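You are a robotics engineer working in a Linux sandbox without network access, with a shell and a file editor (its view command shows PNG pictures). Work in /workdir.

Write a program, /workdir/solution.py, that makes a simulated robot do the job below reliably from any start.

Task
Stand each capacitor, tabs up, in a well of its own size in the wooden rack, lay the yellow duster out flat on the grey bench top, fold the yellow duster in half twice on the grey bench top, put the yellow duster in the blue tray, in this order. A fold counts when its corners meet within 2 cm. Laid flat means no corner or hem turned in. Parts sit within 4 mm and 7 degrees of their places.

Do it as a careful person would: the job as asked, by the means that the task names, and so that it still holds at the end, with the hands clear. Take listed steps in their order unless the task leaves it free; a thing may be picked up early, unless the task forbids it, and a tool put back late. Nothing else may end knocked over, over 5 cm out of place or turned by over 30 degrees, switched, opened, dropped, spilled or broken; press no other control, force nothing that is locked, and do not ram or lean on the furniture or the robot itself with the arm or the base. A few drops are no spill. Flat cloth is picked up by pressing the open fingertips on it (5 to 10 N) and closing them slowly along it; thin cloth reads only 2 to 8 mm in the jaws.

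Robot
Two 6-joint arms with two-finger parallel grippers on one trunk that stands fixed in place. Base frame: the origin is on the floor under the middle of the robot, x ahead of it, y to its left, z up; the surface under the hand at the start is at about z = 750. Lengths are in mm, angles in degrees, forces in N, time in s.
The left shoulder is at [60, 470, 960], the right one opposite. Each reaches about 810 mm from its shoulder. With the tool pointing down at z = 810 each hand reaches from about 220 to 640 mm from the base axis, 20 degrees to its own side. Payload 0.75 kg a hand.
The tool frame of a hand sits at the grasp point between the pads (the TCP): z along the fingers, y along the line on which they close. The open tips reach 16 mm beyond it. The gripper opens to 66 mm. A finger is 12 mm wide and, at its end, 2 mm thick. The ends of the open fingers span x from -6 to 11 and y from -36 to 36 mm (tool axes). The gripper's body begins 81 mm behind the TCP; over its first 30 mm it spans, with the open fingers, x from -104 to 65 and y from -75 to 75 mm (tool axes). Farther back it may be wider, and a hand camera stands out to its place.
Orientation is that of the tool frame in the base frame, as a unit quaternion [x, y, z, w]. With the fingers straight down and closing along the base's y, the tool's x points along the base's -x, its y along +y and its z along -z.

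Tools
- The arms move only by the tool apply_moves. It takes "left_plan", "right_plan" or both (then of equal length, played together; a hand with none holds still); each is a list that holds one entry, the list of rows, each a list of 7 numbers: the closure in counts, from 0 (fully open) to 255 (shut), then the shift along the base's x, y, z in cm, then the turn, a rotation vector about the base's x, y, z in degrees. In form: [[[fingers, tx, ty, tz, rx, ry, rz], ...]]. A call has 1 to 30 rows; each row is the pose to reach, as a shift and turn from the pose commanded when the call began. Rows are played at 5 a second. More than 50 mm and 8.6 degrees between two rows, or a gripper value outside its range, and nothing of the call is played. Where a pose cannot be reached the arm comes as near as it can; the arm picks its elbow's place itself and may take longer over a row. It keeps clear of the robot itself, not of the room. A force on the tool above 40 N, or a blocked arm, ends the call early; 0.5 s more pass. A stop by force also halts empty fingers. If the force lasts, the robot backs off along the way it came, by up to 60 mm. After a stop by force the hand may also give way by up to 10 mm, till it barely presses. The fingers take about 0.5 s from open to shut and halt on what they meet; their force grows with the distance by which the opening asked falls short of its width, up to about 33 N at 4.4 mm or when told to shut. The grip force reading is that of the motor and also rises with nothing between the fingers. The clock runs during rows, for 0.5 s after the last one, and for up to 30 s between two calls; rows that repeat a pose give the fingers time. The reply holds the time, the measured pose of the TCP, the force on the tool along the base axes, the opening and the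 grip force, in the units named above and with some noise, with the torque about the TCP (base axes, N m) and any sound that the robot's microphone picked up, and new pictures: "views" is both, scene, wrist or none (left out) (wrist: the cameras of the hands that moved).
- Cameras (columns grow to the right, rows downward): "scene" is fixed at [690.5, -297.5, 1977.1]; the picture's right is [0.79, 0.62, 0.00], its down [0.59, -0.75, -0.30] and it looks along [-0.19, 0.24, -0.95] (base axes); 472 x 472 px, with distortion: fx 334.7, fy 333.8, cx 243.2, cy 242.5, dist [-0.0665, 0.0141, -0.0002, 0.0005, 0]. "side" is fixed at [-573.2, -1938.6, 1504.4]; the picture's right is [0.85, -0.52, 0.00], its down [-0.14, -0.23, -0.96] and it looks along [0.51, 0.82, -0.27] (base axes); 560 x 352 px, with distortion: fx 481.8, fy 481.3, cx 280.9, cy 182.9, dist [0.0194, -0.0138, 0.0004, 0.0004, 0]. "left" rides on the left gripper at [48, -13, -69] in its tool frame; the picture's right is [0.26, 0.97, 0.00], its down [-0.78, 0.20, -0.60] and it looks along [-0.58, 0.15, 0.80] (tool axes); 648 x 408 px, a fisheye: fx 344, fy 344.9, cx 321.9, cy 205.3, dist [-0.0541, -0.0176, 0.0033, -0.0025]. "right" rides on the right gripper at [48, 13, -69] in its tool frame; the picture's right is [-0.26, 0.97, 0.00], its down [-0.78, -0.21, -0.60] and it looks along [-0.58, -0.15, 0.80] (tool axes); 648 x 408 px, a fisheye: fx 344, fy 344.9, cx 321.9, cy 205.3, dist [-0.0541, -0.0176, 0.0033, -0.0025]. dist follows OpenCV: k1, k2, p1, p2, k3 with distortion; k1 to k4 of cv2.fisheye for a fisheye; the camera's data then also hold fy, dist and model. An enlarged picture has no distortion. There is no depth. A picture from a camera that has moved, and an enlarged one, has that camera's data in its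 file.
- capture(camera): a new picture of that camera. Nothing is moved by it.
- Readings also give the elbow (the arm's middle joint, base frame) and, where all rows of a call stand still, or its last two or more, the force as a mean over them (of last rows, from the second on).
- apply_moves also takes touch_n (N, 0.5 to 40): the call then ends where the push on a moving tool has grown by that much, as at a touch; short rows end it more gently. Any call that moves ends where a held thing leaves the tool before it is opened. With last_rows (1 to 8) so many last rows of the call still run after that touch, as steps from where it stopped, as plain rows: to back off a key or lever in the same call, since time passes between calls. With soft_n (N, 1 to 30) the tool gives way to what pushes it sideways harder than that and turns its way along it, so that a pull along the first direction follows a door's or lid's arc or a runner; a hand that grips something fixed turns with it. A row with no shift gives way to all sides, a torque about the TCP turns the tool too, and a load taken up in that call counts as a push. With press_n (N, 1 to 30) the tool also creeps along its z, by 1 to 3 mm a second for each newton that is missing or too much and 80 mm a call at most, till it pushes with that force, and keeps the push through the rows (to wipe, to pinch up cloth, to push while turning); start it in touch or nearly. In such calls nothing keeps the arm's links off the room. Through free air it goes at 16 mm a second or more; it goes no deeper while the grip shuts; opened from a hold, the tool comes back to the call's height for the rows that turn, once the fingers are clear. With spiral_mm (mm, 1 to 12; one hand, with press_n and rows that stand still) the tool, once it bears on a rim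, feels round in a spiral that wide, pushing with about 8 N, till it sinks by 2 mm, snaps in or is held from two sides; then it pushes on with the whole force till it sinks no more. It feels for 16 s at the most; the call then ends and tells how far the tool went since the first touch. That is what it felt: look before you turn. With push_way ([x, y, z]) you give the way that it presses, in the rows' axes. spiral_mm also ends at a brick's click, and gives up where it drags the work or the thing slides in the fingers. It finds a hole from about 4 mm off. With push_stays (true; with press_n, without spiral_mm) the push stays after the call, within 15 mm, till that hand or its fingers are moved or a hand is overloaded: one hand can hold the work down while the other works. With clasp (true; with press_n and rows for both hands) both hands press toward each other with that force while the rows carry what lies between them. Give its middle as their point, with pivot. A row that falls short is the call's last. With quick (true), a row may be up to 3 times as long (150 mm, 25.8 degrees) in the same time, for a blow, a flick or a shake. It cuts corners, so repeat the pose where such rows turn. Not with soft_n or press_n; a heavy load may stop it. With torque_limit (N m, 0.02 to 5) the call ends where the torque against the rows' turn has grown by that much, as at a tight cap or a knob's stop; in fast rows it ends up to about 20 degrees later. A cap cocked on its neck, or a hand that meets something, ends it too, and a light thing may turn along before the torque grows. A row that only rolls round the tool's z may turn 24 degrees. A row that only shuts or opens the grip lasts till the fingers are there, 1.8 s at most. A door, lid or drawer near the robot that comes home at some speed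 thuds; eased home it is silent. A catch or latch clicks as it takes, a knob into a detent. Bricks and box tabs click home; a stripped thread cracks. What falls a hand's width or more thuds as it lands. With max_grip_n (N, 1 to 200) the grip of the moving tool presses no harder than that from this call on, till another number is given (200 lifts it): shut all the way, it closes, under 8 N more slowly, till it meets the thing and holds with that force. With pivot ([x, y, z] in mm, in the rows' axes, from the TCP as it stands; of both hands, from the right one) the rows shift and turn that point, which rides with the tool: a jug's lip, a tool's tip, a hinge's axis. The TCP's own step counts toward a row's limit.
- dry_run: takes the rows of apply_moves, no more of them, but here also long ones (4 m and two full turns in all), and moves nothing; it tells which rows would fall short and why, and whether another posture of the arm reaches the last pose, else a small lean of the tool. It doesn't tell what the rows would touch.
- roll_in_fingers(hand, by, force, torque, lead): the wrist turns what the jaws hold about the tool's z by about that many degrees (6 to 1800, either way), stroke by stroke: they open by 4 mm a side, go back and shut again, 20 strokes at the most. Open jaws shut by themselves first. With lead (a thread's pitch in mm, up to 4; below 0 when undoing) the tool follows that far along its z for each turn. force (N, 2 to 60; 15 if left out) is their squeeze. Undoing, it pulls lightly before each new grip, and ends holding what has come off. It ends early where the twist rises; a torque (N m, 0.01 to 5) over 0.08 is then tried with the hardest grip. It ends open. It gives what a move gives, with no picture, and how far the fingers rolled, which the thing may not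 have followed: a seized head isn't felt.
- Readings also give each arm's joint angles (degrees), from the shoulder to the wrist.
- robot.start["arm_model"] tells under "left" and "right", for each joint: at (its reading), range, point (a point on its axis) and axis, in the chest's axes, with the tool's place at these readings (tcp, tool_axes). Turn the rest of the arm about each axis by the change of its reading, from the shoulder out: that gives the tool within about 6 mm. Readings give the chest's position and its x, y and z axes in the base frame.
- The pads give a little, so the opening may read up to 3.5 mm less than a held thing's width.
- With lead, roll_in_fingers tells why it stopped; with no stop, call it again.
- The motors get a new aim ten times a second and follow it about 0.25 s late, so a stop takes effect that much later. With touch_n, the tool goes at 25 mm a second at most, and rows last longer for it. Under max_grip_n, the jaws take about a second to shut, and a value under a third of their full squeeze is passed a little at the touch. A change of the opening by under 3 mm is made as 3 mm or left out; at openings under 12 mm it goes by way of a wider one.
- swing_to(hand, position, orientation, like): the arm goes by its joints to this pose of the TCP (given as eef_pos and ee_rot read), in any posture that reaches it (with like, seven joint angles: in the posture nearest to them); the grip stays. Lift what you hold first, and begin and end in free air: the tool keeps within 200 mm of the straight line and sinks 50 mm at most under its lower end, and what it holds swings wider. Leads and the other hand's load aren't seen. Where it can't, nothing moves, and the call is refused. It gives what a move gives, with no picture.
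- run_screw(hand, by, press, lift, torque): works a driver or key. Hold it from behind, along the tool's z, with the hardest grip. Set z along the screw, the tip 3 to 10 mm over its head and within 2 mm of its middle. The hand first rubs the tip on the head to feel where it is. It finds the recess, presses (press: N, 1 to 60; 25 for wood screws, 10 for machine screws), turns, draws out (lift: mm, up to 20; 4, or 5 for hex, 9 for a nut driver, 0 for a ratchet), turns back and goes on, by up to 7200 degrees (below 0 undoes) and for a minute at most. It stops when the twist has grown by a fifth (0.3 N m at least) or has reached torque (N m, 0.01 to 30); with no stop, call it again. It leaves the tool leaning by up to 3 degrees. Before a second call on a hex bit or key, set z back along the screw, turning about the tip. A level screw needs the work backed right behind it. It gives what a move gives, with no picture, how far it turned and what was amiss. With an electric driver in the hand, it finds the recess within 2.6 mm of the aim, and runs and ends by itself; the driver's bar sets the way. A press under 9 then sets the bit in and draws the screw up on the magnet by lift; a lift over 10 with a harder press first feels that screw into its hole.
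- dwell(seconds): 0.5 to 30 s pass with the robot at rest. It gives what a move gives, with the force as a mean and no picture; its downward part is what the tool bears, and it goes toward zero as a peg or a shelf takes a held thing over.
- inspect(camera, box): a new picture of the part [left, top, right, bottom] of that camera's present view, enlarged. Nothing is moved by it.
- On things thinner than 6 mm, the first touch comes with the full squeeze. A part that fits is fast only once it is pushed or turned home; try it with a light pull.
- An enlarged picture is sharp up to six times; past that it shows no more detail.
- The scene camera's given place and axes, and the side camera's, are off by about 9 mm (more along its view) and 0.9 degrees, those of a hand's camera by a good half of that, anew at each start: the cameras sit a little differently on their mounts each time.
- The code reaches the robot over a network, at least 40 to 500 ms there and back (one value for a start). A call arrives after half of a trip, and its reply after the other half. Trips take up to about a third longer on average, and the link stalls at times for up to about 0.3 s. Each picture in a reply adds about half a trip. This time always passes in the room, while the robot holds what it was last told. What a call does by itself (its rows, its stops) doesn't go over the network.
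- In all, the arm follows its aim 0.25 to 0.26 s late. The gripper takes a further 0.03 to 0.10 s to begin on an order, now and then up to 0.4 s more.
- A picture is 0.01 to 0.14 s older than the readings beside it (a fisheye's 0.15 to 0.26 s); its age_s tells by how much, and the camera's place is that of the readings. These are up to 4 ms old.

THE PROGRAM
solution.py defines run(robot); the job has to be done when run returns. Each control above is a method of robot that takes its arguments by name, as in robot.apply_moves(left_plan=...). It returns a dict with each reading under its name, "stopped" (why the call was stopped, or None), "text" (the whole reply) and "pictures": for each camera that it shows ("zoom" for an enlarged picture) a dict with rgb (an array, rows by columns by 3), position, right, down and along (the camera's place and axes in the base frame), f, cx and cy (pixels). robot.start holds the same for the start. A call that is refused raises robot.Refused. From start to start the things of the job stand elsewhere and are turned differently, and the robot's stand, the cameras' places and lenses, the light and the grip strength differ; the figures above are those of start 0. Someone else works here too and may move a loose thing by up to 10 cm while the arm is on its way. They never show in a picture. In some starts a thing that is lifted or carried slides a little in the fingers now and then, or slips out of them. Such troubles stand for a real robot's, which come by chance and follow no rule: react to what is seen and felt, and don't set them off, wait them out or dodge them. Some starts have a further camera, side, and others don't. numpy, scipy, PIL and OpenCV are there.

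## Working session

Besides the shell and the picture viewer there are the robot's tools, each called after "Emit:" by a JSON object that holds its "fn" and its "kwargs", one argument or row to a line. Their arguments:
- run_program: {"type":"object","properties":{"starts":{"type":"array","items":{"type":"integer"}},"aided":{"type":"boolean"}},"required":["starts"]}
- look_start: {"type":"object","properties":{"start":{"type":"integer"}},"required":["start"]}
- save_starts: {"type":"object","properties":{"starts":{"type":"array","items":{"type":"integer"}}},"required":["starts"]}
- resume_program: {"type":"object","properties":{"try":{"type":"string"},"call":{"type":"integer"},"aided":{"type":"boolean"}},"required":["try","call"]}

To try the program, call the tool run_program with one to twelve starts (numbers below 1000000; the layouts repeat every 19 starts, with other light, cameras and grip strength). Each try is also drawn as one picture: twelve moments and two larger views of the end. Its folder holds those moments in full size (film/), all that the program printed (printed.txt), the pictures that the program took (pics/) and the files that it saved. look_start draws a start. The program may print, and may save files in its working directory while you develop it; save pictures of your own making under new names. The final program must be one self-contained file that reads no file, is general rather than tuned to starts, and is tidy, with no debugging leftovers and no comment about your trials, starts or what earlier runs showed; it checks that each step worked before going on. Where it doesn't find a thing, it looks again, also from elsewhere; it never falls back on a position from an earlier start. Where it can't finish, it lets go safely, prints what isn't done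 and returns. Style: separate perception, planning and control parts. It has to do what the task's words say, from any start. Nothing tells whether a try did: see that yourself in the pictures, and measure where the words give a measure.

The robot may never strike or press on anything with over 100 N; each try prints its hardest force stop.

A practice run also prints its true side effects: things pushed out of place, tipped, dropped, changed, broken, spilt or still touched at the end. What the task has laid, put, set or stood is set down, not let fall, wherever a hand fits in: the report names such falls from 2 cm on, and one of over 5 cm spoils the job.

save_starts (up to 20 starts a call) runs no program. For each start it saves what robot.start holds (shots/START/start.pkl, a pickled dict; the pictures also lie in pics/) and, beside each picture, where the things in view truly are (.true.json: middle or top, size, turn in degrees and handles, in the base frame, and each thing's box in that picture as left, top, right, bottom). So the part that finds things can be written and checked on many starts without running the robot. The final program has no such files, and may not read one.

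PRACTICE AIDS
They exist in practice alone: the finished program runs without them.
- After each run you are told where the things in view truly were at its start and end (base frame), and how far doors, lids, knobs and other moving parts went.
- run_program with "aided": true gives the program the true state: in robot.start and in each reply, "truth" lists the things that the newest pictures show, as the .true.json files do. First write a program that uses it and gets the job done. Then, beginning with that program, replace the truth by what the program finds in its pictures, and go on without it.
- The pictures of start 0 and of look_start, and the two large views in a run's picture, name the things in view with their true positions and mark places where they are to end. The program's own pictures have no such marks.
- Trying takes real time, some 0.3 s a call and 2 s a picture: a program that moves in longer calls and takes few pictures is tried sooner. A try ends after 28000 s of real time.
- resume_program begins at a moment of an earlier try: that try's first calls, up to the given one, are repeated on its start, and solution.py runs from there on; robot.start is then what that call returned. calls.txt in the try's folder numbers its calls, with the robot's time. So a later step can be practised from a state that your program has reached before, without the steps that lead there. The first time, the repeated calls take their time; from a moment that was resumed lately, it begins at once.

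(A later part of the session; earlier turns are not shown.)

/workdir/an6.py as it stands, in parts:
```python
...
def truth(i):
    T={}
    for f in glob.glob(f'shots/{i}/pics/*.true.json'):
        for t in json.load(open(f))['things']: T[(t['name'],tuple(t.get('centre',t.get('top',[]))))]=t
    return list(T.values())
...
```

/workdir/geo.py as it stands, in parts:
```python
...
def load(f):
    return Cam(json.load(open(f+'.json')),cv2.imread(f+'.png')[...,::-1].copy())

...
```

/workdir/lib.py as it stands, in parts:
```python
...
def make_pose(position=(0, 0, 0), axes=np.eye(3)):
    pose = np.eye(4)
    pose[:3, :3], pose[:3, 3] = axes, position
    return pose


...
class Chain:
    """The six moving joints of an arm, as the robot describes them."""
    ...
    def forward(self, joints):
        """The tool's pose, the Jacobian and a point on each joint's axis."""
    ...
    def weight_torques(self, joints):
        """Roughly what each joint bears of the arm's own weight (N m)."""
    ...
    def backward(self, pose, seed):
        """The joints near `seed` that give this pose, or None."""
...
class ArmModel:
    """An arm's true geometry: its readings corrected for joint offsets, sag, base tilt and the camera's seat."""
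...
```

```bash
cd /workdir && cat src/f_calibration.py an8.py an9.py an10.py an6.py mont.py; cat solution.py
```

```text
# ======================================================================================================
# Calibration: where the hands and the cameras truly are
# ======================================================================================================

class ArmModel:
    """An arm's true geometry: its readings corrected for joint offsets, sag, base tilt and the camera's seat."""
    OFFSETS, SAG, BASE, SEAT, FLANGE = slice(0, 6), slice(6, 12), slice(12, 18), slice(18, 24), slice(24, 27)
    SPREADS = np.array([1.5, 1.5, 1.5, 3, 3, 3] + [1e-4, 0.03, 0.05, 0.1, 0.1, 1e-4]
                       + [1, 1, 1, 0.5, 0.5, 1e-4] + [5, 5, 6, 0.5, 0.5, 0.5] + [1, 1, 0.7])

    def __init__(self, side, start):
        self.chain = Chain(start['arm_model'][side], np.array(start['chest position']))
        self.mount = inverse(self.chain.tool) @ View(start['pictures'][side]).pose
        self.errors = np.zeros(len(self.SPREADS))

    def _base(self):
        foot = make_pose(self.chain.points[0])
        return foot @ small_pose(self.errors[self.BASE]) @ inverse(foot)

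    def _slack(self, torques):
        return np.radians(self.errors[self.OFFSETS] + self.errors[self.SAG] * torques)

    def tool(self, joints, torques=None):
        torques = self.chain.weight_torques(joints) if torques is None else torques
        return self._base() @ self.chain.pose(joints + self._slack(torques)) @ make_pose(self.errors[self.FLANGE])

    @property
    def seat(self):
        """The camera's pose in the tool frame."""
        return make_pose(self.errors[self.SEAT][:3]) @ self.mount @ small_pose(np.r_[0, 0, 0, self.errors[self.SEAT][3:]])

    def joints_for(self, pose, seed=None):
        """The joint readings at which the tool truly has this pose, or None."""
        pose = inverse(self._base()) @ pose @ make_pose(-self.errors[self.FLANGE])
        joints = self.chain.direct(pose) if seed is None else self.chain.backward(pose, seed + self._slack(0.0))
        return None if joints is None else joints - self._slack(self.chain.weight_torques(joints))

    def joints_behind(self, view, seed):
        """The joint readings that go with a picture of this hand's camera."""
        joints = self.chain.backward(view.pose @ inverse(self.mount), seed)
        return seed if joints is None else joints


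@dataclass
class RackShot:
    """The rack as seen from one camera; `model` and `joints` are None for the scene camera."""
    model: object
    joints: object
    in_camera: np.ndarray
    weight: np.ndarray

    @staticmethod
    def of(model, joints, view, sighting):
        floor = np.diag(np.array([0.2, 0.2, 0.2, 0.05, 0.05, 0.05]) ** 2)
        spread = 0.3 * np.linalg.inv(sighting.information) + floor
        return RackShot(model, joints, inverse(view.pose) @ sighting.pose, np.linalg.cholesky(np.linalg.inv(spread)).T)


def calibrate(models, shots, fingers, scene_pose, rack):
    """Sets the arms' errors so that all shots agree; gives the scene camera's pose, the rack's, and the shots that fit.

    `fingers` holds, for each model, a view of its camera and the pixels of the fingertips in it.
    """
    count = len(ArmModel.SPREADS)
    spreads = np.r_[np.tile(ArmModel.SPREADS, len(models)), [7, 7, 10, 0.8, 0.8, 0.8], [50, 50, 0.1]]
    torques = [None if shot.model is None else shot.model.chain.weight_torques(shot.joints) for shot in shots]

    def unpack(scaled):
        values = scaled * spreads
        for i, model in enumerate(models):
            model.errors = values[i * count:(i + 1) * count]
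        return scene_pose @ small_pose(values[-9:-3]), rack @ level_pose(values[-3], values[-2], 0, values[-1])

    def misfits(scaled):
        scene, place = unpack(scaled)
        parts = []
        for shot, torque, counts in zip(shots, torques, trusted):
            camera = scene if shot.model is None else shot.model.tool(shot.joints, torque) @ shot.model.seat
            parts.append(counts * shot.weight @ pose_change(inverse(camera @ shot.in_camera) @ place))
        for model, (view, pixels) in zip(models, fingers):
            corners = FINGER_CORNER * np.array([[1, -1, 1], [1, 1, 1]])
            parts.append((view.placed(model.seat).project(corners) - pixels).ravel() / 1.0)
        return np.concatenate(parts + [scaled])

    scaled, trusted = np.zeros(len(spreads)), np.ones(len(shots), bool)
    while True:
        scaled = least_squares(misfits, scaled, max_nfev=5).x
        sizes = np.sqrt(np.mean(misfits(scaled)[:6 * len(shots)].reshape(-1, 6) ** 2, 1))
        if sizes.max() < 2.5:
            return (*unpack(scaled), trusted)
        trusted[sizes.argmax()] = False

from an6 import *
import lib,time
from mont import mont
def prep(run,start,n=1):
    st,log=pickle.load(open(f'runs/{run}/log.pkl','rb'))
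    T={t['name']:t for t in truth(start)}
    M={h:ArmModel(h,st) for h in('left','right')}
    sv=View(log[0]['pictures']['scene']); sv.rgb*=GREY/bench_colour(sv)
    sc,rack=search_rack(sv,level_pose(520,200,778,-np.pi/2),320,88)
    shots=[RackShot.of(None,None,sv,fit_rack(sv,rack,False))];V={h:[] for h in M}
    for r in log[1::n]:
        h=r['hand'];v=View(r['pictures'][h]);v.rgb*=GREY/bench_colour(v,bench_colour(View(st['pictures'][h])))
        q=M[h].joints_behind(v,np.radians(np.array(r[h+'_joint angles'])[Chain.JOINTS]));V[h].append((v,q))
        sc,p=search_rack(v,rack,60,8);f=fit_rack(v,p,False)
        if f and f.support>80: shots.append(RackShot.of(M[h],q,v,f))
        else: print('miss',h,sc)
    F=[]
    for h in M:
        vs=[v.placed(M[h].mount) for v,q in V[h]];F.append((vs[0],find_fingertips(vs)))
    return M,shots,F,sv,rack,V,T
if __name__=='__main__':
  for run,start in (('003_start0',0),('003_start12',12)):
    M,shots,F,sv,rack,V,T=prep(run,start)
    for x,y in ((6,34),(4,34),(8,34),(6,33)):
        lib.FINGER_CORNER[:2]=x,y;t=time.time()
        sp,rp,mis=calibrate(list(M.values()),shots,F,sv.pose,rack)
        print(x,y,'rack',rp[:2,3]-T['wooden capacitor rack']['centre'][:2],np.degrees(yaw_of(rp)).round(2),'mis',np.sqrt((mis**2).mean()).round(3),mis.max().round(2),'t',round(time.time()-t,1),[(f[0].placed(m.seat).project(FINGER_CORNER*np.array([[1,-1,1],[1,1,1]]))-f[1]).ravel() for f,m in zip(F,M.values())])
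        if (x,y)==(6,34):
            for h in M: print('  ',M[h].errors)
            tr=find_tray(sv.placed(sp),level_pose(500,0,780,0),400,88);print('   tray',tr[:2,3],'bench',find_bench(sv.placed(sp))[:2,3])
from an8 import *
for run,start in (('003_start0',0),('003_start12',12)):
    M,shots,F,sv,rack,V,T=prep(run,start)
    lib.FINGER_CORNER[:2]=8,34
    sp,rp,ok=calibrate(list(M.values()),shots,F,sv.pose,rack);print(np.where(~ok)[0]);shots=[s for s,o in zip(shots,ok) if o]
    for x,y in ((7,33.3),):
        lib.FINGER_CORNER[:2]=x,y;t=time.time()
        sp,rp,ok=calibrate(list(M.values()),shots,F,sv.pose,rack)
        E=np.array([pose_change(inverse(s.model.tool(s.joints)@s.model.seat@s.in_camera)@rp) for s in shots[1:]])
        print(x,y,'rack',rp[:2,3]-T['wooden capacitor rack']['centre'][:2],np.degrees(yaw_of(rp)).round(2),'rms',np.sqrt((E**2).mean(0)),'t',round(time.time()-t,1),[(f[0].placed(m.seat).project(FINGER_CORNER*np.array([[1,-1,1],[1,1,1]]))-f[1]).ravel() for f,m in zip(F,M.values())])
        if (x,y)==(7,33.3):
            for h in M: print('  ',M[h].errors)
            tr=find_tray(sv.placed(sp),level_pose(500,0,780,0),400,88);print('   tray',tr[:2,3],'bench',find_bench(sv.placed(sp))[:2,3])
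            for f,m in zip(F,M.values()):
                v=f[0].placed(m.seat);r=v.rays(f[1]);print('   tips',v.position+r*((16-v.position[2])/r[:,2])[:,None])
            pickle.dump((M,V,sp,rp),open(f'cal_{start}.pkl','wb'))
    print(E[::3])
from an8 import *
M,V,sp,rp=pickle.load(open('cal_0.pkl','rb'))
vs=[v.placed(M['left'].tool(q)@M['left'].seat) for v,q in V['left']]
caps=[t for t in truth(0) if 'capacitor' in t['name'] and 'rack' not in t['name']]
ims=[];K={k.name:k for k in KINDS}
for c in sorted(caps,key=lambda c:c['size'][0])[::2]:
    k=K[c['name'].split()[0]];res=[]
    for dz in np.arange(-4,4.1,1):
        g=Grid(make_pose((c['centre'][0]+2,c['centre'][1]+5,750+k.height+dz)),(56,56),.25)
        S=np.array([v.sample(g.points) for v in vs if v.shows(g.points[::50,::50]).all()]);m=np.median(S,0)
        res.append((np.abs(cv2.Laplacian(smooth(m.mean(-1),2),-1)).mean().round(3),dz,m))
    print(k.name,[r[0] for r in res]);m=max(res,key=lambda r:r[0])[2];ims.append(np.clip(m,0,255).astype(np.uint8)[...,::-1].copy());print(m[112,90],m[90,112])
mont(ims,'v/a.png',4,450)
from lib import *
import pickle,json,glob
np.set_printoptions(precision=2,suppress=True,linewidth=200,sign=' ')
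def truth(i):
    T={}
    for f in glob.glob(f'shots/{i}/pics/*.true.json'):
        for t in json.load(open(f))['things']: T[(t['name'],tuple(t.get('centre',t.get('top',[]))))]=t
    return list(T.values())
if __name__=='__main__':
  for i in range(0,19):
    s=pickle.load(open(f'shots/{i}/start.pkl','rb'));T={t['name']:t for t in truth(i)}
    out='%2d'%i
    for cam in ('scene','left','right'):
        v=View(s['pictures'][cam])
        g=Grid(level_pose(*T['grey bench top']['top'],0),BENCH_SIZE-60,5); c=v.sample(g.points).reshape(-1,3); c=c[c.sum(1)>200]
        ch=c/c[:,1:2]; c=c[(abs(ch[:,0]-ch[:,2])<.3)]
        b=np.median(c,0); out+=' | %s %s %3d'%(cam[0],b[[0,2]]/b[1],b[1])
        gain=np.array([128,136,128])/b
        if cam!='right':
            r=T['wooden capacitor rack'];g=Grid(level_pose(*r['centre'][:2],778,np.radians(r['yaw'])),(200,110),3);c=v.sample(g.points).reshape(-1,3)*gain;c=c[c[:,0]>1.4*c[:,2]]
            if len(c): w=np.percentile(c,70,axis=0); out+=' wood %3d %s'%(w[0],w[1:]/w[0])
    print(out)
import sys,cv2,numpy as np,os
def mont(files,out,cols=3,h=480,labels=True):
    ims=[]
    for f in files:
        im=cv2.imread(f) if isinstance(f,str) else f
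        s=h/im.shape[0]
        im=cv2.resize(im,None,fx=s,fy=s,interpolation=cv2.INTER_AREA if s<1 else cv2.INTER_CUBIC)
        if labels and isinstance(f,str): cv2.putText(im,os.path.basename(f)[:-4],(3,14),0,0.5,(0,0,255),1)
        ims.append(im)
    rows=[np.hstack(ims[i:i+cols]) for i in range(0,len(ims),cols)]
    W=max(r.shape[1] for r in rows)
    cv2.imwrite(out,np.vstack([np.pad(r,((0,0),(0,W-r.shape[1]),(0,0))) for r in rows]))
if __name__=='__main__':
    mont(sys.argv[4:],sys.argv[1],int(sys.argv[2]),int(sys.argv[3]))
import numpy as np, time, pickle
from scipy.spatial.transform import Rotation as Rot
import os; print(os.getcwd(), os.path.exists('/workdir/geo.py'))
DOWN=np.diag([-1.,1,-1])
class Kin:
    def __init__(s,m,chest=(0,0,960)):
        J=[0,1,3,4,5,6]; s.J=J
        s.q0=np.radians(np.array(m['at'])[J]); s.pt=np.array(m['point'])[J]+chest; s.ax=np.array(m['axis'])[J]; s.ax/=np.linalg.norm(s.ax,axis=1)[:,None]
        s.p=np.array(m['tcp'])+chest; U,_,V=np.linalg.svd(np.array(m['tool_axes']).T); s.R=U@V
    def fk(s,q,jac=False):
        R=np.eye(3);t=np.zeros(3);A=[];Pt=[]
        for i in range(6):
            A.append(R@s.ax[i]);Pt.append(R@s.pt[i]+t)
            Q=Rot.from_rotvec(s.ax[i]*(q[i]-s.q0[i])).as_matrix()
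            t=t+R@(s.pt[i]-Q@s.pt[i]);R=R@Q
        p=R@s.p+t
        if jac:
            A=np.array(A);Pt=np.array(Pt);return p,R@s.R,np.vstack([np.cross(A,p-Pt).T,A.T]),A,Pt
        return p,R@s.R
    def ik(s,p,R,q):
        q=np.array(q,float)
        for _ in range(12):
            p1,R1,J,_,_=s.fk(q,True); e=np.r_[p-p1,Rot.from_matrix(R@R1.T).as_rotvec()]
            q+=np.clip(np.linalg.lstsq(J,e,rcond=1e-6)[0],-.2,.2)
        return q
def ori(yaw=0,pitch=0,roll=0):
    return (Rot.from_euler('z',yaw,degrees=True)*Rot.from_euler('y',-pitch,degrees=True)*Rot.from_euler('x',roll,degrees=True)).as_matrix()@DOWN
log=[]
def run(robot):
    kin={h:Kin(robot.start['arm_model'][h],robot.start['chest position']) for h in('left','right')}
    cmd={h:(np.array(robot.start[h+'_eef_pos']),Rot.from_quat(robot.start[h+'_ee_rot']).as_matrix()) for h in('left','right')}
    def rec(r,h,tag):
        r.pop('truth',None); r['hand']=h; r['cmd']=cmd[h]; r['tag']=tag; log.append(r); return r
    def move(h,p,R,g=0,views='none',hold=0,tag='',step=30):
        p0,R0=cmd[h]; d=np.array(p)-p0; w=Rot.from_matrix(R@R0.T).as_rotvec(degrees=True)
        n=int(max(np.linalg.norm(d)/step,np.linalg.norm(w)/7))+1
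        rows=[[g,*(d*k/n/10),*(w*k/n)] for k in range(1,n+1)]
        rows+=[rows[-1]]*hold
        r=robot.apply_moves(**{h+'_plan':[[list(map(float,x)) for x in rows]]},views=views)
        cmd[h]=(np.array(p,float),R)
        return rec(r,h,tag)
    def proj(c,p):
        d=np.array(p)-c['position']; x,y,z=d@c['right'],d@c['down'],d@c['along']
        return c['cx']+c['f']*x/z, c['cy']+c['f']*y/z
    def swing(h,p,R):
        r=robot.swing_to(hand=h,position=list(map(float,p)),orientation=list(Rot.from_matrix(R).as_quat()),like=last[h]); cmd[h]=(np.array(p,float),R); last[h]=r[h+'_joint angles']; return rec(r,h,'swing')
    last={h:robot.start[h+'_joint angles'] for h in cmd}
    sd=robot.start['pictures']['side']
    for yaw in (-39,51):
        swing('right',[500,-350,1100],ori(yaw))
        u,v=proj(sd,[500,-350,1200]); rec(robot.inspect(camera='side',box=[int(u-47),int(v-47),int(u+47),int(v+47)]),'right','shape')
    move('right',*cmd['right'],g=255,hold=3)
    rec(robot.inspect(camera='side',box=[int(u-47),int(v-47),int(u+47),int(v+47)]),'right','shape')
    swing('right',[500,0,900],ori(60,30))
    swing('left',[380,340,900],ori(0,10))
    move('left',*cmd['left'],hold=5,views='wrist')
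    rec(robot.inspect(camera='left',box=[130,0,530,300]),'left','caps')
    swing('left',[330,380,880],ori(0,20))
    move('left',*cmd['left'],hold=5,views='wrist')
    rec(robot.inspect(camera='left',box=[170,0,470,300]),'left','caps')
    # touch test
    h='right'
    swing(h,[450,-70,800],ori(40,0)); 
    def show(r): print(r['t'],r[h+'_eef_pos'],r[h+'_wrist_force'],r['stopped'])
    r=move(h,[450,-70,790],ori(40,0),g=200,hold=2); show(r)
    r=robot.apply_moves(right_plan=[[[200,0,0,-.5*k,0,0,0] for k in range(1,12)]],touch_n=3); print(r['text']); rec(r,h,'touch')
    show(rec(robot.dwell(seconds=1),h,'dwell'))
    r=robot.apply_moves(right_plan=[[[200,0,0,0,0,0,0]]*3]); show(r)
    r=robot.apply_moves(right_plan=[[[200,0,0,0,0,0,0]]*10],press_n=7); print(r['text']); rec(r,h,'press')
    r=robot.apply_moves(right_plan=[[[200,0,0,k,0,0,0] for k in range(1,6)]]); show(r); rec(r,h,'up')
    r=robot.apply_moves(right_plan=[[[200,0,0,-k,0,0,0] for k in range(1,4)]]); show(r); rec(r,h,'down')
    show(swing(h,r[h+'_eef_pos'],ori(40,0)))
    pickle.dump((robot.start,log),open('log.pkl','wb'))
```

View /workdir/start0/pics/000_scene.png

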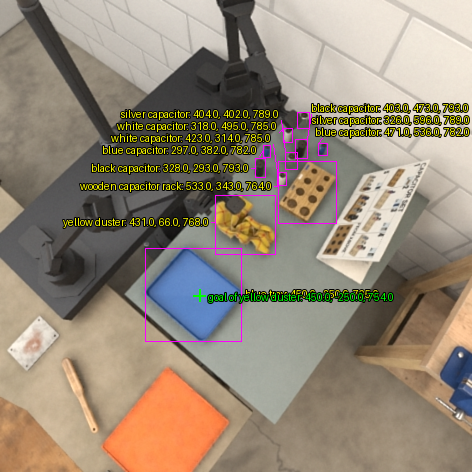

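```bash
cd /workdir && ls runs/* | head -60; cat runs/005_start0/printed.txt | cut -c1-400 | head -40; python3 mont.py v/a.png 2 500 start0/pics/000_left.png start0/pics/000_right.png start0/pics/000_side.png; python3 -c "
from an6 import *
for t in truth(0): print(t)
" | cut -c1-500
```

```text
runs/002_start0:
calls.txt
film
film.png
pics
printed.txt
solution.py

runs/003_start0:
calls.txt
film
film.png
log.pkl
pics
printed.txt
solution.py

runs/003_start12:
calls.txt
film
film.png
log.pkl
pics
printed.txt
solution.py

runs/004_start0:
calls.txt
film
film.png
log.pkl
pics
printed.txt
solution.py

runs/005_start0:
calls.txt
film
film.png
log.pkl
pics
printed.txt
solution.py
/workdir/runs/005_start0 True
24.2 [447.0, -74.5, 782.2] [-12.2, -13.6, 3.9] None
t: 25.8
left_eef_pos: [327.5, 380.6, 874.1]
left_ee_rot: [0.0, 0.987, 0.004, 0.163]
left_wrist_force: [1.0, 1.9, -1.8]
left_wrist_torque: [-0.24, -0.24, -0.03]
left_gripper_width: 66.0
left_gripper_force: 0.0
left_joint angles: [24.2, -11.0, 0.0, 143.5, -15.5, 31.4, 36.2]
left_elbow: [61.1, 469.1, 1266.0]
right_eef_pos: [447.0, -74.8, 772.8]
right_ee_rot: [-0.342, 0.94, -0.006, -0.013]
right_wrist_force: [2.1, 1.9, -2.7]
right_wrist_torque: [0.35, -0.23, 0.01]
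right_gripper_width: 13.9
right_gripper_force: 0.0
right_joint angles: [45.6, 55.0, 0.0, 56.6, 0.0, 70.0, 5.6]
right_elbow: [256.0, -269.9, 1082.9]
right joints allow a turn about the tool's z of: [170.0, -180.0]
chest position: [-0.2, -0.0, 960.1]
chest axes: [[1.0, 0.0, 0.0], [0.0, 1.0, 0.0], [0.0, 0.0, 1.0]]
stopped in row 4 (right hand): the force on the tool changed by as much as was asked; the commanded pose now lies on the row's line, as far along as the tool got
27.9 [446.7, -74.9, 772.8] [10.3, 8.5, -3.8] None
29.6 [446.5, -75.0, 772.9] [8.1, 8.2, -2.3] None
t: 32.6
left_eef_pos: [327.1, 380.6, 874.2]
left_ee_rot: [0.001, 0.987, 0.005, 0.163]
left_wrist_force: [0.4, 1.2, -1.1]
left_mean force: [1.0, 1.11, -1.27]
left_wrist_torque: [-0.16, -0.11, 0.0]
left_gripper_width: 66.0
left_gripper_force: 0.0
left_joint angles: [24.2, -11.0, 0.0, 143.5, -15.6, 31.4, 36.2]
left_elbow: [61.1, 469.1, 1266.0]
right_eef_pos: [448.1, -73.1, 766.5]
right_ee_rot: [-0.342, 0.94, -0.003, -0.007]
right_wrist_force: [-9.4, -10.0, 15.3]
right_mean force: [-0.99, -1.71, 5.14]
right_wrist_torque: [-0.3, 0.54, 0.01]
{'name': 'wooden capacitor rack', 'centre': [533.0, 343.0, 764.0], 'size': [230.0, 130.0, 28.0], 'yaw': -85.0, 'tilt': 0, 'foot_top_z': [750.0, 778.0], 'box': [182, 158, 384, 268]}
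{'name': 'blue capacitor', 'centre': [297.0, 382.0, 782.0], 'size': [25.0, 25.0, 64.0], 'yaw': -116.0, 'tilt': 0, 'foot_top_z': [750.0, 814.0], 'box': [349, 18, 387, 53]}
{'name': 'blue capacitor', 'centre': [471.0, 536.0, 782.0], 'size': [25.0, 25.0, 64.0], 'yaw': -70.0, 'tilt': 0, 'foot_top_z': [750.0, 814.0]}
{'name': 'white capacitor', 'centre': [423.0, 314.0, 785.0], 'size': [30.0, 30.0, 71.0], 'yaw': -107.0, 'tilt': 0, 'foot_top_z': [750.0, 821.0], 'box': [248, 116, 283, 169]}
{'name': 'white capacitor', 'centre': [318.0, 495.0, 785.0], 'size': [30.0, 30.0, 71.0], 'yaw': -59.0, 'tilt': 0, 'foot_top_z': [750.0, 821.0], 'box': [440, 65, 494, 116]}
{'name': 'silver capacitor', 'centre': [326.0, 596.0, 789.0], 'size': [35.0, 35.0, 79.0], 'yaw': -101.0, 'tilt': 0, 'foot_top_z': [750.0, 829.0], 'box': [503, 97, 559, 154]}
{'name': 'silver capacitor', 'centre': [404.0, 402.0, 789.0], 'size': [35.0, 35.0, 79.0], 'yaw': -102.0, 'tilt': 0, 'foot_top_z': [750.0, 829.0], 'box': [337, 113, 381, 175]}
{'name': 'black capacitor', 'centre': [403.0, 473.0, 793.0], 'size': [40.0, 40.0, 87.0], 'yaw': -70.0, 'tilt': 0, 'foot_top_z': [750.0, 837.0], 'box': [394, 124, 452, 186]}
{'name': 'black capacitor', 'centre': [328.0, 293.0, 793.0], 'size': [40.0, 40.0, 87.0], 'yaw': -62.0, 'tilt': 0, 'foot_top_z': [750.0, 837.0], 'box': [229, 20, 287, 82]}
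{'name': 'yellow duster', 'centre': [431.0, 66.0, 768.0], 'corners': [[346.0, 163.0, 752.0], [328.0, 13.0, 765.0], [569.0, 37.0, 763.0], [536.0, 117.0, 766.0]], 'top_z': 810.0, 'own_corners': [[517.0, 90.0, 751.0], [569.0, 37.0, 763.0], [298.0, 75.0, 752.0], [399.0, 164.0, 751.0]], 'lies_open': 0.26, 'box': [12, -30, 171, 166]}
{'name': 'grey bench top', 'top': [600.0, 115.0, 750.0], 'size': [1040.0, 680.0], 'yaw': 90.0}
{'name': 'duster tray', 'top': [450.0, -250.0, 754.0], 'size': [224.0, 274.0], 'yaw': -90.0}
{'name': 'blue tray', 'centre': [450.0, -250.0, 765.0], 'size': [230.0, 280.0, 30.0], 'yaw': -90.0, 'tilt': 0, 'foot_top_z': [750.0, 780.0], 'box': [-30, 22, 36, 190]}
```

View /workdir/v/a.png

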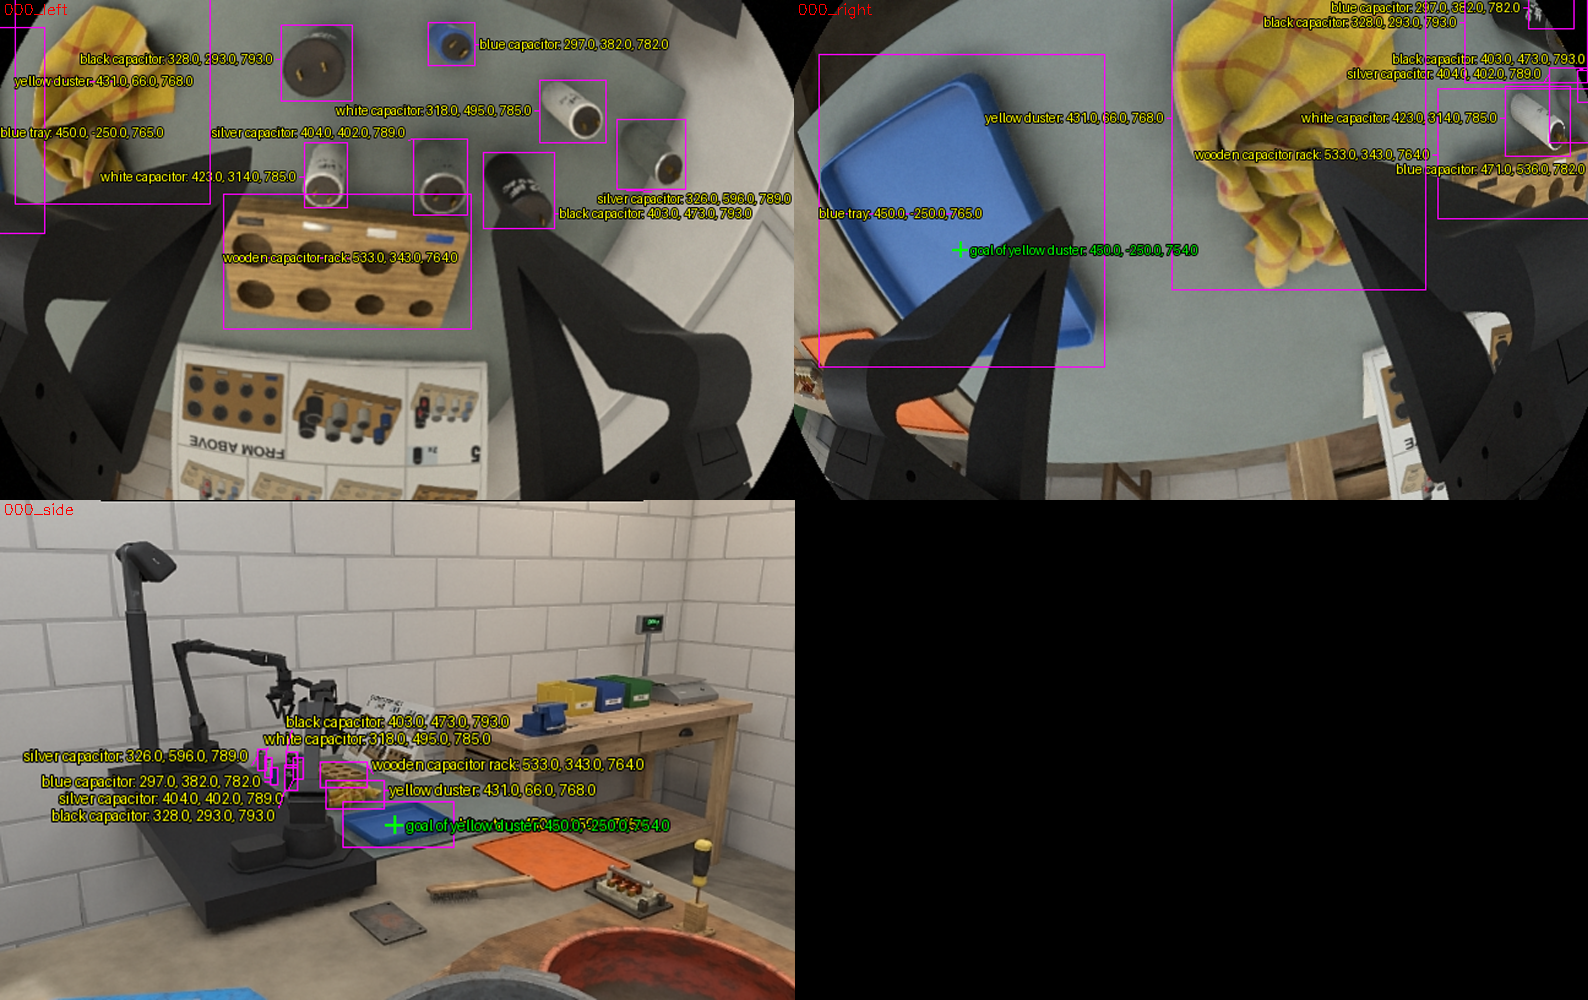

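```bash
cd /workdir && cat > an11.py <<'EOF'
from an6 import *
for run in ('004_start0','005_start0','003_start0','003_start12'):
    st,log=pickle.load(open(f'runs/{run}/log.pkl','rb'))
    M={h:ArmModel(h,st) for h in('left','right')}
    X=[];Y=[]
    for r in log:
        h=r.get('hand')
        if not h or h+'_joint angles' not in r: continue
        ch=M[h].chain;q=np.radians(np.array(r[h+'_joint angles'])[Chain.JOINTS])
        q=ch.backward(make_pose(r[h+'_eef_pos'],Rotation.from_quat(r[h+'_ee_rot']).as_matrix()),q)
        qc=ch.backward(make_pose(*r['cmd']),q)
        if q is None or qc is None: continue
        J=ch.forward(q)[1].copy();J[:3]/=1000
        F=np.r_[r.get(h+'_mean force',r[h+'_wrist_force']),r[h+'_wrist_torque']]
        tau=J.T@np.r_[r[h+'_wrist_force'],r[h+'_wrist_torque']]
        X.append(np.degrees(q-qc));Y.append(tau)
        if run[:3] in('004','005'): print(h[0],r.get('tag'),'dq',X[-1],'tau',tau,'g',ch.weight_torques(q)[1:4],r.get(h+'_mean force'))
    X=np.array(X);Y=np.array(Y)
    print(run,[ (np.polyfit(np.radians(X[:,j]),Y[:,j],1).round(2),np.corrcoef(X[:,j],Y[:,j])[0,1].round(2)) for j in range(6)])
EOF
python3 an11.py | cut -c1-220; python3 -c "
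import pickle;s=pickle.load(open('shots/0/start.pkl','rb'));print(s['arm_model']['left']);print(s.keys())"
```

```text
l swing dq [ 0.12  0.12  1.09  0.14  0.09 -0.05] tau [ 0.19  1.65  4.68  0.11  2.96  0.05] g [12.46  6.03 -0.  ] None
l dwell dq [ 0.11  0.26  0.87  0.06 -0.05 -0.02] tau [-0.19  0.85  4.18 -0.07  2.92  0.03] g [12.48  6.04 -0.  ] [-13.2, 4.39, 0.17]
l dwell dq [ 0.1   0.33  0.73  0.05  0.02 -0.03] tau [ 0.4   0.85  3.68  0.15  2.5   0.02] g [12.49  6.04 -0.  ] [-11.55, 3.97, 0.32]
l dwell dq [ 0.09  0.36  0.62  0.17  0.06 -0.08] tau [ 0.26  0.38  2.95  0.08  2.15  0.02] g [12.5   6.04 -0.  ] [-10.2, 3.46, 0.54]
l dwell dq [ 0.07  0.44  0.47  0.17  0.14 -0.1 ] tau [ 0.44  0.45  2.75  0.17  1.96  0.02] g [12.52  6.05 -0.  ] [-8.59, 2.8, 0.9]
l dwell dq [ 0.02  0.48  0.42  0.12  0.04 -0.14] tau [-0.17 -0.17  1.41 -0.08  1.19  0.03] g [12.52  6.05 -0.  ] [-6.67, 2.12, 1.07]
l dwell dq [-0.01  0.59  0.33  0.12  0.01 -0.05] tau [-0.1  -0.07  0.96  0.02  0.8   0.06] g [12.54  6.05 -0.  ] [-4.57, 1.5, 1.23]
l ramp dq [-0.05  0.37  0.59 -0.12 -0.26  0.04] tau [-0.11  0.51  3.26  0.03  2.08 -0.01] g [12.54  6.05 -0.  ] None
l ramp dq [-0.07  0.35  0.63 -0.3  -0.07  0.  ] tau [ 0.24  1.57  4.65  0.02  2.59 -0.03] g [12.57  6.04 -0.  ] None
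l ramp dq [-0.11  0.17  0.89 -0.01 -0.36 -0.21] tau [-0.18  0.78  3.35 -0.16  2.2  -0.02] g [12.57  6.03 -0.01] None
l ramp dq [-0.18  0.34  0.7  -0.08 -0.17 -0.43] tau [-0.09  1.01  4.22 -0.16  2.56 -0.03] g [12.62  6.03 -0.01] None
l ramp dq [-0.21  0.55  0.48 -0.09  0.12 -0.18] tau [-0.35  1.6   5.06 -0.32  2.87 -0.05] g [12.68  6.02 -0.02] None
l ramp dq [-0.05  0.3   0.81 -0.33 -0.22 -0.01] tau [-0.35  0.69  3.19 -0.26  2.13 -0.05] g [12.67  6.01 -0.02] None
l ramp dq [-0.15  0.16  0.99 -0.19 -0.54 -0.34] tau [-0.18  0.69  3.31 -0.23  2.19 -0.05] g [12.69  6.01 -0.03] None
l ramp dq [-0.05  0.36  0.73 -0.3  -0.16  0.08] tau [-0.21  1.8   4.85 -0.28  2.64 -0.07] g [12.74  6.01 -0.03] None
l ramp dq [-0.13  0.45  0.46 -0.03  0.06 -0.14] tau [-0.36  1.69  4.91 -0.36  2.77 -0.04] g [12.79  6.01 -0.04] None
l ramp dq [ 0.04  0.28  0.67 -0.37 -0.19 -0.16] tau [-0.05  0.96  3.85 -0.2   2.38 -0.04] g [12.8   6.   -0.03] None
l ramp dq [-0.06  0.27  0.83 -0.05 -0.21 -0.2 ] tau [ 0.11  1.6   5.13 -0.18  2.98 -0.07] g [12.82  5.99 -0.04] None
l ramp dq [-0.1   0.24  0.79  0.04 -0.28 -0.1 ] tau [ 0.63  1.57  5.09  0.03  3.02 -0.03] g [12.85  5.99 -0.05] None
l ramp dq [ 0.07  0.71  0.22  0.21  0.47  0.21] tau [ 0.39  0.98  3.02  0.17  1.64  0.04] g [12.88  5.99 -0.05] None
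l ramp dq [ 0.23  1.08 -0.05  0.09  0.15  0.  ] tau [ 0.42 -2.13 -3.38  0.27 -1.41  0.02] g [12.9   5.99 -0.04] None
l ramp dq [ 0.26  1.22 -0.02  0.18  0.19  0.06] tau [ 0.17 -1.21 -3.    0.23 -1.53  0.02] g [12.88  5.99 -0.04] None
l ramp dq [ 0.17  1.39 -0.09  0.37  0.24  0.2 ] tau [ 0.33 -1.27 -3.12  0.29 -1.65  0.04] g [12.86  5.99 -0.04] None
l ramp dq [ 0.23  1.69  0.04  0.07  0.03  0.18] tau [ 0.22 -0.95 -3.95  0.25 -2.37  0.03] g [12.85  5.97 -0.03] None
l ramp dq [ 0.12  1.91 -0.12  0.31  0.22  0.18] tau [ 0.3  -0.06 -2.28  0.29 -1.67  0.07] g [12.85  5.97 -0.03] None
l ramp dq [ 0.12  2.14 -0.36  0.16  0.51  0.3 ] tau [ 0.32 -1.37 -4.31  0.22 -2.49  0.03] g [12.84  5.97 -0.02] None
l ramp dq [ 0.17  2.33 -0.15  0.09  0.24  0.43] tau [-0.1  -0.13 -4.38  0.07 -3.11  0.03] g [12.82  5.95 -0.02] None
l ramp dq [ 0.14  2.51 -0.11  0.16  0.22 -0.01] tau [ 0.19 -0.37 -4.6   0.19 -3.13  0.06] g [12.8   5.94 -0.01] None
l ramp dq [ 0.06  2.61 -0.12  0.42  0.12 -0.  ] tau [ 0.45  0.1  -3.62  0.28 -2.77  0.01] g [12.78  5.94 -0.01] None
l ramp dq [ 0.16  2.64 -0.31 -0.01  0.17  0.32] tau [ 0.45 -0.37 -4.84  0.18 -3.27  0.  ] g [12.77  5.96 -0.  ] None
l ramp dq [ 0.17  2.65 -0.3   0.06  0.33  0.04] tau [ 0.29  1.02 -1.78  0.27 -1.96  0.05] g [12.74  5.96 -0.  ] None
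l ramp dq [ 0.02  2.44  0.05  0.24 -0.02  0.01] tau [ 0.41  0.11 -3.71  0.28 -2.87  0.07] g [12.67  5.96 -0.  ] None
l ramp dq [ 0.07  2.59 -0.14  0.21  0.24  0.26] tau [ 0.54  0.95 -1.95  0.34 -2.08  0.07] g [ 12.66   5.96   0.  ] None
l ramp dq [ 0.07  2.38  0.08  0.07 -0.12 -0.08] tau [ 0.39  0.91 -2.66  0.28 -2.48  0.05] g [ 12.61   5.97   0.01] None
l ramp dq [ 0.13  2.61 -0.16  0.09  0.21  0.17] tau [ 0.44  1.   -1.72  0.3  -1.94  0.04] g [ 12.61   5.97   0.01] None
l ramp dq [ 0.07  2.37  0.05  0.   -0.01  0.11] tau [ 0.41 -0.35 -4.55  0.07 -3.04 -0.02] g [ 12.55   5.98   0.02] None
l ramp dq [ 0.05  2.38  0.07  0.21  0.11  0.2 ] tau [ 0.36 -0.66 -5.1   0.13 -3.36  0.  ] g [ 12.52   5.98   0.02] None
l ramp dq [ 0.03  2.54 -0.12  0.29  0.3  -0.11] tau [ 0.24 -0.01 -4.12  0.16 -2.95  0.04] g [ 12.51   5.99   0.02] None
l ramp dq [-0.02  2.42 -0.05  0.1   0.13  0.11] tau [ 0.44 -0.31 -4.92  0.02 -3.31 -0.02] g [ 12.46   6.     0.03] None
l ramp dq [ 0.04  2.43  0.03  0.19  0.22 -0.24] tau [ 0.45  0.16 -4.04  0.21 -2.95  0.05] g [ 12.43   5.99   0.03] None
l ramp dq [ 0.11  2.38  0.11 -0.04  0.23 -0.  ] tau [ 0.15 -0.67 -4.94  0.06 -3.13  0.  ] g [ 12.39   6.     0.04] None
l ramp dq [-0.07  2.31  0.03  0.25  0.36 -0.1 ] tau [ 0.73 -0.02 -4.45  0.17 -3.06  0.03] g [ 12.35   6.01   0.04] None
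l ramp dq [ 0.06  2.37 -0.02 -0.02  0.27  0.22] tau [ 0.55  0.23 -3.64  0.23 -2.58  0.02] g [ 12.33   6.01   0.05] None
l ramp dq [-0.08  2.13  0.18 -0.11  0.13  0.03] tau [ 0.08  1.   -1.01 -0.09 -1.29 -0.02] g [ 12.33   6.01   0.04] None
l ramp dq [-0.14  1.84  0.45 -0.24 -0.14 -0.17] tau [-0.12  0.93 -0.96 -0.19 -1.11 -0.07] g [ 12.33   6.01   0.04] None
l ramp dq [-0.16  1.6   0.66  0.1  -0.16 -0.17] tau [-0.38  2.04  2.66 -0.1   0.85 -0.02] g [ 12.33   6.01   0.03] None
l ramp dq [-0.1   1.25  0.91 -0.15 -0.31 -0.22] tau [-0.47  1.61  2.15 -0.09  0.89 -0.01] g [ 12.32   6.02   0.03] None
l ramp dq [-0.15  1.07  0.69 -0.12 -0.12 -0.03] tau [ 0.04  1.86  4.08 -0.03  1.99 -0.09] g [ 12.34   6.03   0.03] None
l ramp dq [-0.19  0.81  0.87 -0.3  -0.43 -0.08] tau [-0.43  1.37  3.28 -0.22  1.78 -0.04] g [ 12.35   6.04   0.03] None
l ramp dq [-0.15  0.56  0.69 -0.11 -0.14 -0.31] tau [-0.12  0.75  3.28 -0.08  2.13 -0.01] g [ 12.36   6.05   0.02] None
l ramp dq [-0.24  0.4   0.78  0.18 -0.26 -0.13] tau [ 0.02  0.94  4.4   0.    2.63 -0.03] g [ 12.38   6.06   0.01] None
l ramp dq [-0.07  0.37  0.84 -0.18 -0.51 -0.12] tau [-0.08  0.88  4.7   0.08  2.91  0.01] g [ 12.41   6.05   0.01] None
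l ramp dq [-0.12  0.27  0.84 -0.26 -0.22 -0.34] tau [-0.25  1.3   4.49 -0.16  2.54 -0.03] g [ 12.43   6.05   0.01] None
l ramp dq [-0.18  0.17  1.   -0.08 -0.44 -0.19] tau [-0.4   0.36  3.05 -0.3   2.11 -0.07] g [ 12.44   6.05   0.  ] None
l ramp dq [-0.09  0.31  0.92 -0.15 -0.33 -0.38] tau [-0.4   1.21  4.75 -0.25  2.81 -0.06] g [ 12.49   6.04   0.  ] None
l z dq [-0.05  2.48  0.76 -0.09 -0.26 -0.28] tau [-0.46  3.13  1.97 -0.27 -0.23 -0.02] g [ 12.58   6.39   0.  ] None
l z dq [-0.1   1.2  -0.38 -0.02  0.42 -0.43] tau [ 0.43 -1.6  -2.4   0.12 -0.93 -0.01] g [ 12.5    6.31   0.  ] None
l z dq [-0.03  0.35 -0.24 -0.17  0.44 -0.32] tau [-0.18 -2.91 -2.56 -0.13 -0.42 -0.02] g [ 12.54   6.09   0.  ] None
l z dq [-0.03  0.58 -0.5  -0.18  0.47 -0.3 ] tau [-0.22 -2.2  -1.87 -0.18 -0.24 -0.08] g [ 12.72   5.82   0.  ] None
l z dq [ 0.01  2.55  0.62 -0.21 -0.16 -0.26] tau [-0.32  2.92  2.04 -0.18  0.03 -0.05] g [ 12.68   5.92   0.  ] None
l z dq [ 0.08  2.21  1.09 -0.19 -0.29 -0.14] tau [-0.06  2.92  1.94 -0.08 -0.15 -0.03] g [ 12.54   6.39   0.  ] None
l z dq [ 0.01  0.89 -0.13 -0.06  0.36 -0.2 ] tau [ 0.42 -1.99 -2.93  0.17 -1.13  0.03] g [ 12.46   6.31   0.  ] None
l z dq [ 0.04  0.11  0.02 -0.17  0.42 -0.13] tau [ 0.01 -2.37 -2.22 -0.06 -0.4  -0.04] g [ 12.51   6.08   0.  ] None
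l z dq [ 0.05  0.36 -0.36 -0.17  0.56 -0.11] tau [-0.   -2.05 -1.88 -0.09 -0.32 -0.05] g [ 12.7    5.82   0.  ] None
l z dq [ 0.05  2.56  0.62 -0.09 -0.21 -0.15] tau [-0.05  3.23  2.18 -0.07 -0.01 -0.05] g [ 12.68   5.92   0.  ] None
l z dq [ 0.04  2.39  0.99 -0.08 -0.4  -0.18] tau [-0.07  2.62  1.95 -0.05  0.04  0.01] g [ 12.57   6.39   0.  ] None
l z dq [ 0.01  1.01 -0.15 -0.06  0.26 -0.21] tau [ 0.02 -1.41 -2.75 -0.09 -1.28 -0.04] g [ 12.48   6.31   0.  ] None
l z dq [ 0.03  0.18  0.3  -0.1  -0.07 -0.16] tau [-0.06 -2.56 -2.39 -0.06 -0.43 -0.01] g [ 12.51   6.07   0.  ] None
l z dq [ 0.04  0.31 -0.11 -0.06  0.31 -0.16] tau [ 0.35 -2.18 -2.19  0.07 -0.49 -0.01] g [ 12.68   5.81   0.  ] None
l z dq [ 0.03  2.48  0.85 -0.09 -0.35 -0.17] tau [ 0.22  3.29  2.36  0.04  0.07 -0.01] g [ 12.66   5.91   0.  ] None
l up dq [ 0.    2.57  0.61  0.02 -0.24 -0.23] tau [ 0.26  3.17  2.05  0.07 -0.19  0.01] g [12.6   6.39 -0.  ] None
l dwell dq [ 0.08  2.53  0.29 -0.12  0.06 -0.14] tau [-0.02  2.88  1.72  0.01 -0.32 -0.02] g [ 12.6    6.39   0.  ] [-1.07, 0.48, -6.9]
l dwell dq [ 0.07  2.56  0.12 -0.12  0.19 -0.15] tau [ 0.42  2.81  1.38  0.16 -0.54 -0.04] g [ 12.6   6.4   0. ] [-0.08, -0.07, -6.37]
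l dwell dq [ 0.06  2.46  0.1  -0.06  0.16 -0.17] tau [-0.07  1.98  0.31 -0.02 -0.98  0.01] g [ 12.59   6.4    0.  ] [1.51, -0.38, -5.27]
l dwell dq [ 0.09  2.35  0.08 -0.14  0.07 -0.13] tau [ 0.24  2.01  0.66  0.09 -0.7   0.  ] g [ 12.58   6.41   0.  ] [2.62, -1.12, -4.12]
l dwell dq [ 0.07  2.26 -0.03 -0.07  0.13 -0.16] tau [-0.09  1.72 -0.09 -0.07 -1.09  0.  ] g [ 12.57   6.41   0.  ] [3.95, -1.49, -3.0]
l dwell dq [ 0.06  2.03 -0.01 -0.05  0.08 -0.17] tau [-0.34  0.48 -1.09 -0.16 -1.23  0.  ] g [ 12.55   6.42   0.  ] [4.74, -1.82, -1.87]
r f dq [ 0.11  0.51 -0.35  0.49  1.04 -0.09] tau [ 0.1  -0.48 -4.78  0.03 -2.88 -0.03] g [11.27  5.88 -0.01] None
{'at': [29.65, -10.95, 0.0, 111.63, -0.03, 79.93, 29.56], 'range': [[-175.0, 175.0], [-104.0, 70.0], [0.0, 0.0], [2.0, 178.0], [-175.0, 175.0], [-105.0, 126.0], [-175.0, 175.0]], 'point': [[60.0, 470.0, -48.0], [60.0, 470.0, 0.0], [60.0, 470.0, 0.0], [61.3, 469.3, 305.8], [232.1, 372.0, 268.8], [317.5, 323.4, 250.2], [316.5, 324.0, 145.5]], 'axis': [[0.0, 0.0, -1.0], [0.4947, 0.8691, 0.0], [0.0, 0.0, 0.0], [0.4947, 0.8691, 0.0], [-0.854, 0.4861, 0.1854], [0.4948, 0.869, 0.0004], [0.0091, -0.0057, 0.9999]], 'slides': [False, False, False, False, False, False, False], 'tcp': [315.7, 324.6, 50.5], 'tool_axes': [[-1.0, 0.0008, 0.0083], [0.0009, 1.0, 0.0057], [-0.0083, 0.0057, -0.9999]]}
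dict_keys(['stopped', 'text', 't', 'left_eef_pos', 'left_ee_rot', 'left_wrist_force', 'left_wrist_torque', 'left_gripper_width', 'left_gripper_force', 'left_joint angles', 'left_elbow', 'right_eef_pos', 'right_ee_rot', 'right_wrist_force', 'right_wrist_torque', 'right_gripper_width', 'right_gripper_force', 'right_joint angles', 'right_elbow', 'chest position', 'chest axes', 'pictures', 'arm_model'])Traceback (most recent call last):
  File "/workdir/an11.py", line 11, in <module>
    qc=ch.backward(make_pose(*r['cmd']),q)
  File "/workdir/lib.py", line 289, in backward
    reached, jacobian, _ = self.forward(joints)
                           ~~~~~~~~~~~~^^^^^^^^
  File "/workdir/lib.py", line 266, in forward
    swing = turn(self.axes[i] * (joints[i] - self.zero[i]))
                                 ~~~~~~^^^
IndexError: too many indices for array: array is 0-dimensional, but 1 were indexed
```

```bash
cd /workdir && sed -n 40,80p runs/005_start0/printed.txt | cut -c1-600; cat runs/005_start0/calls.txt | cut -c1-200
```

```text
right_wrist_torque: [-0.3, 0.54, 0.01]
right_gripper_width: 13.9
right_gripper_force: 0.1
right_joint angles: [45.6, 55.5, 0.0, 56.9, 0.0, 68.5, 5.6]
right_elbow: [257.1, -269.1, 1081.1]
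right joints allow a turn about the tool's z of: [170.0, -180.0]
chest position: [-0.5, -0.1, 960.1]
chest axes: [[1.0, 0.0, 0.0003], [0.0, 1.0, 0.0001], [-0.0003, -0.0001, 1.0]]
34.6 [442.2, -79.2, 781.3] [-0.6, -0.3, -7.7] None
36.3 [448.4, -72.7, 780.7] [-1.9, -2.0, 3.4] None
37.6 [446.5, -74.9, 773.9] [6.5, 6.3, 3.6] None
1 1.9 s swing_to
2 2.4 s inspect
3 5.0 s swing_to
4 5.4 s inspect
5 8.0 s apply_moves
6 8.6 s inspect
7 11.1 s swing_to
8 13.0 s swing_to
9 15.2 s apply_moves
10 15.9 s inspect
11 17.8 s swing_to
12 20.0 s apply_moves
13 20.7 s inspect
14 22.6 s swing_to
15 24.2 s apply_moves
16 25.8 s apply_moves
17 27.9 s dwell
18 29.6 s apply_moves
19 32.6 s apply_moves
20 34.6 s apply_moves
21 36.3 s apply_moves
22 37.6 s swing_to
```

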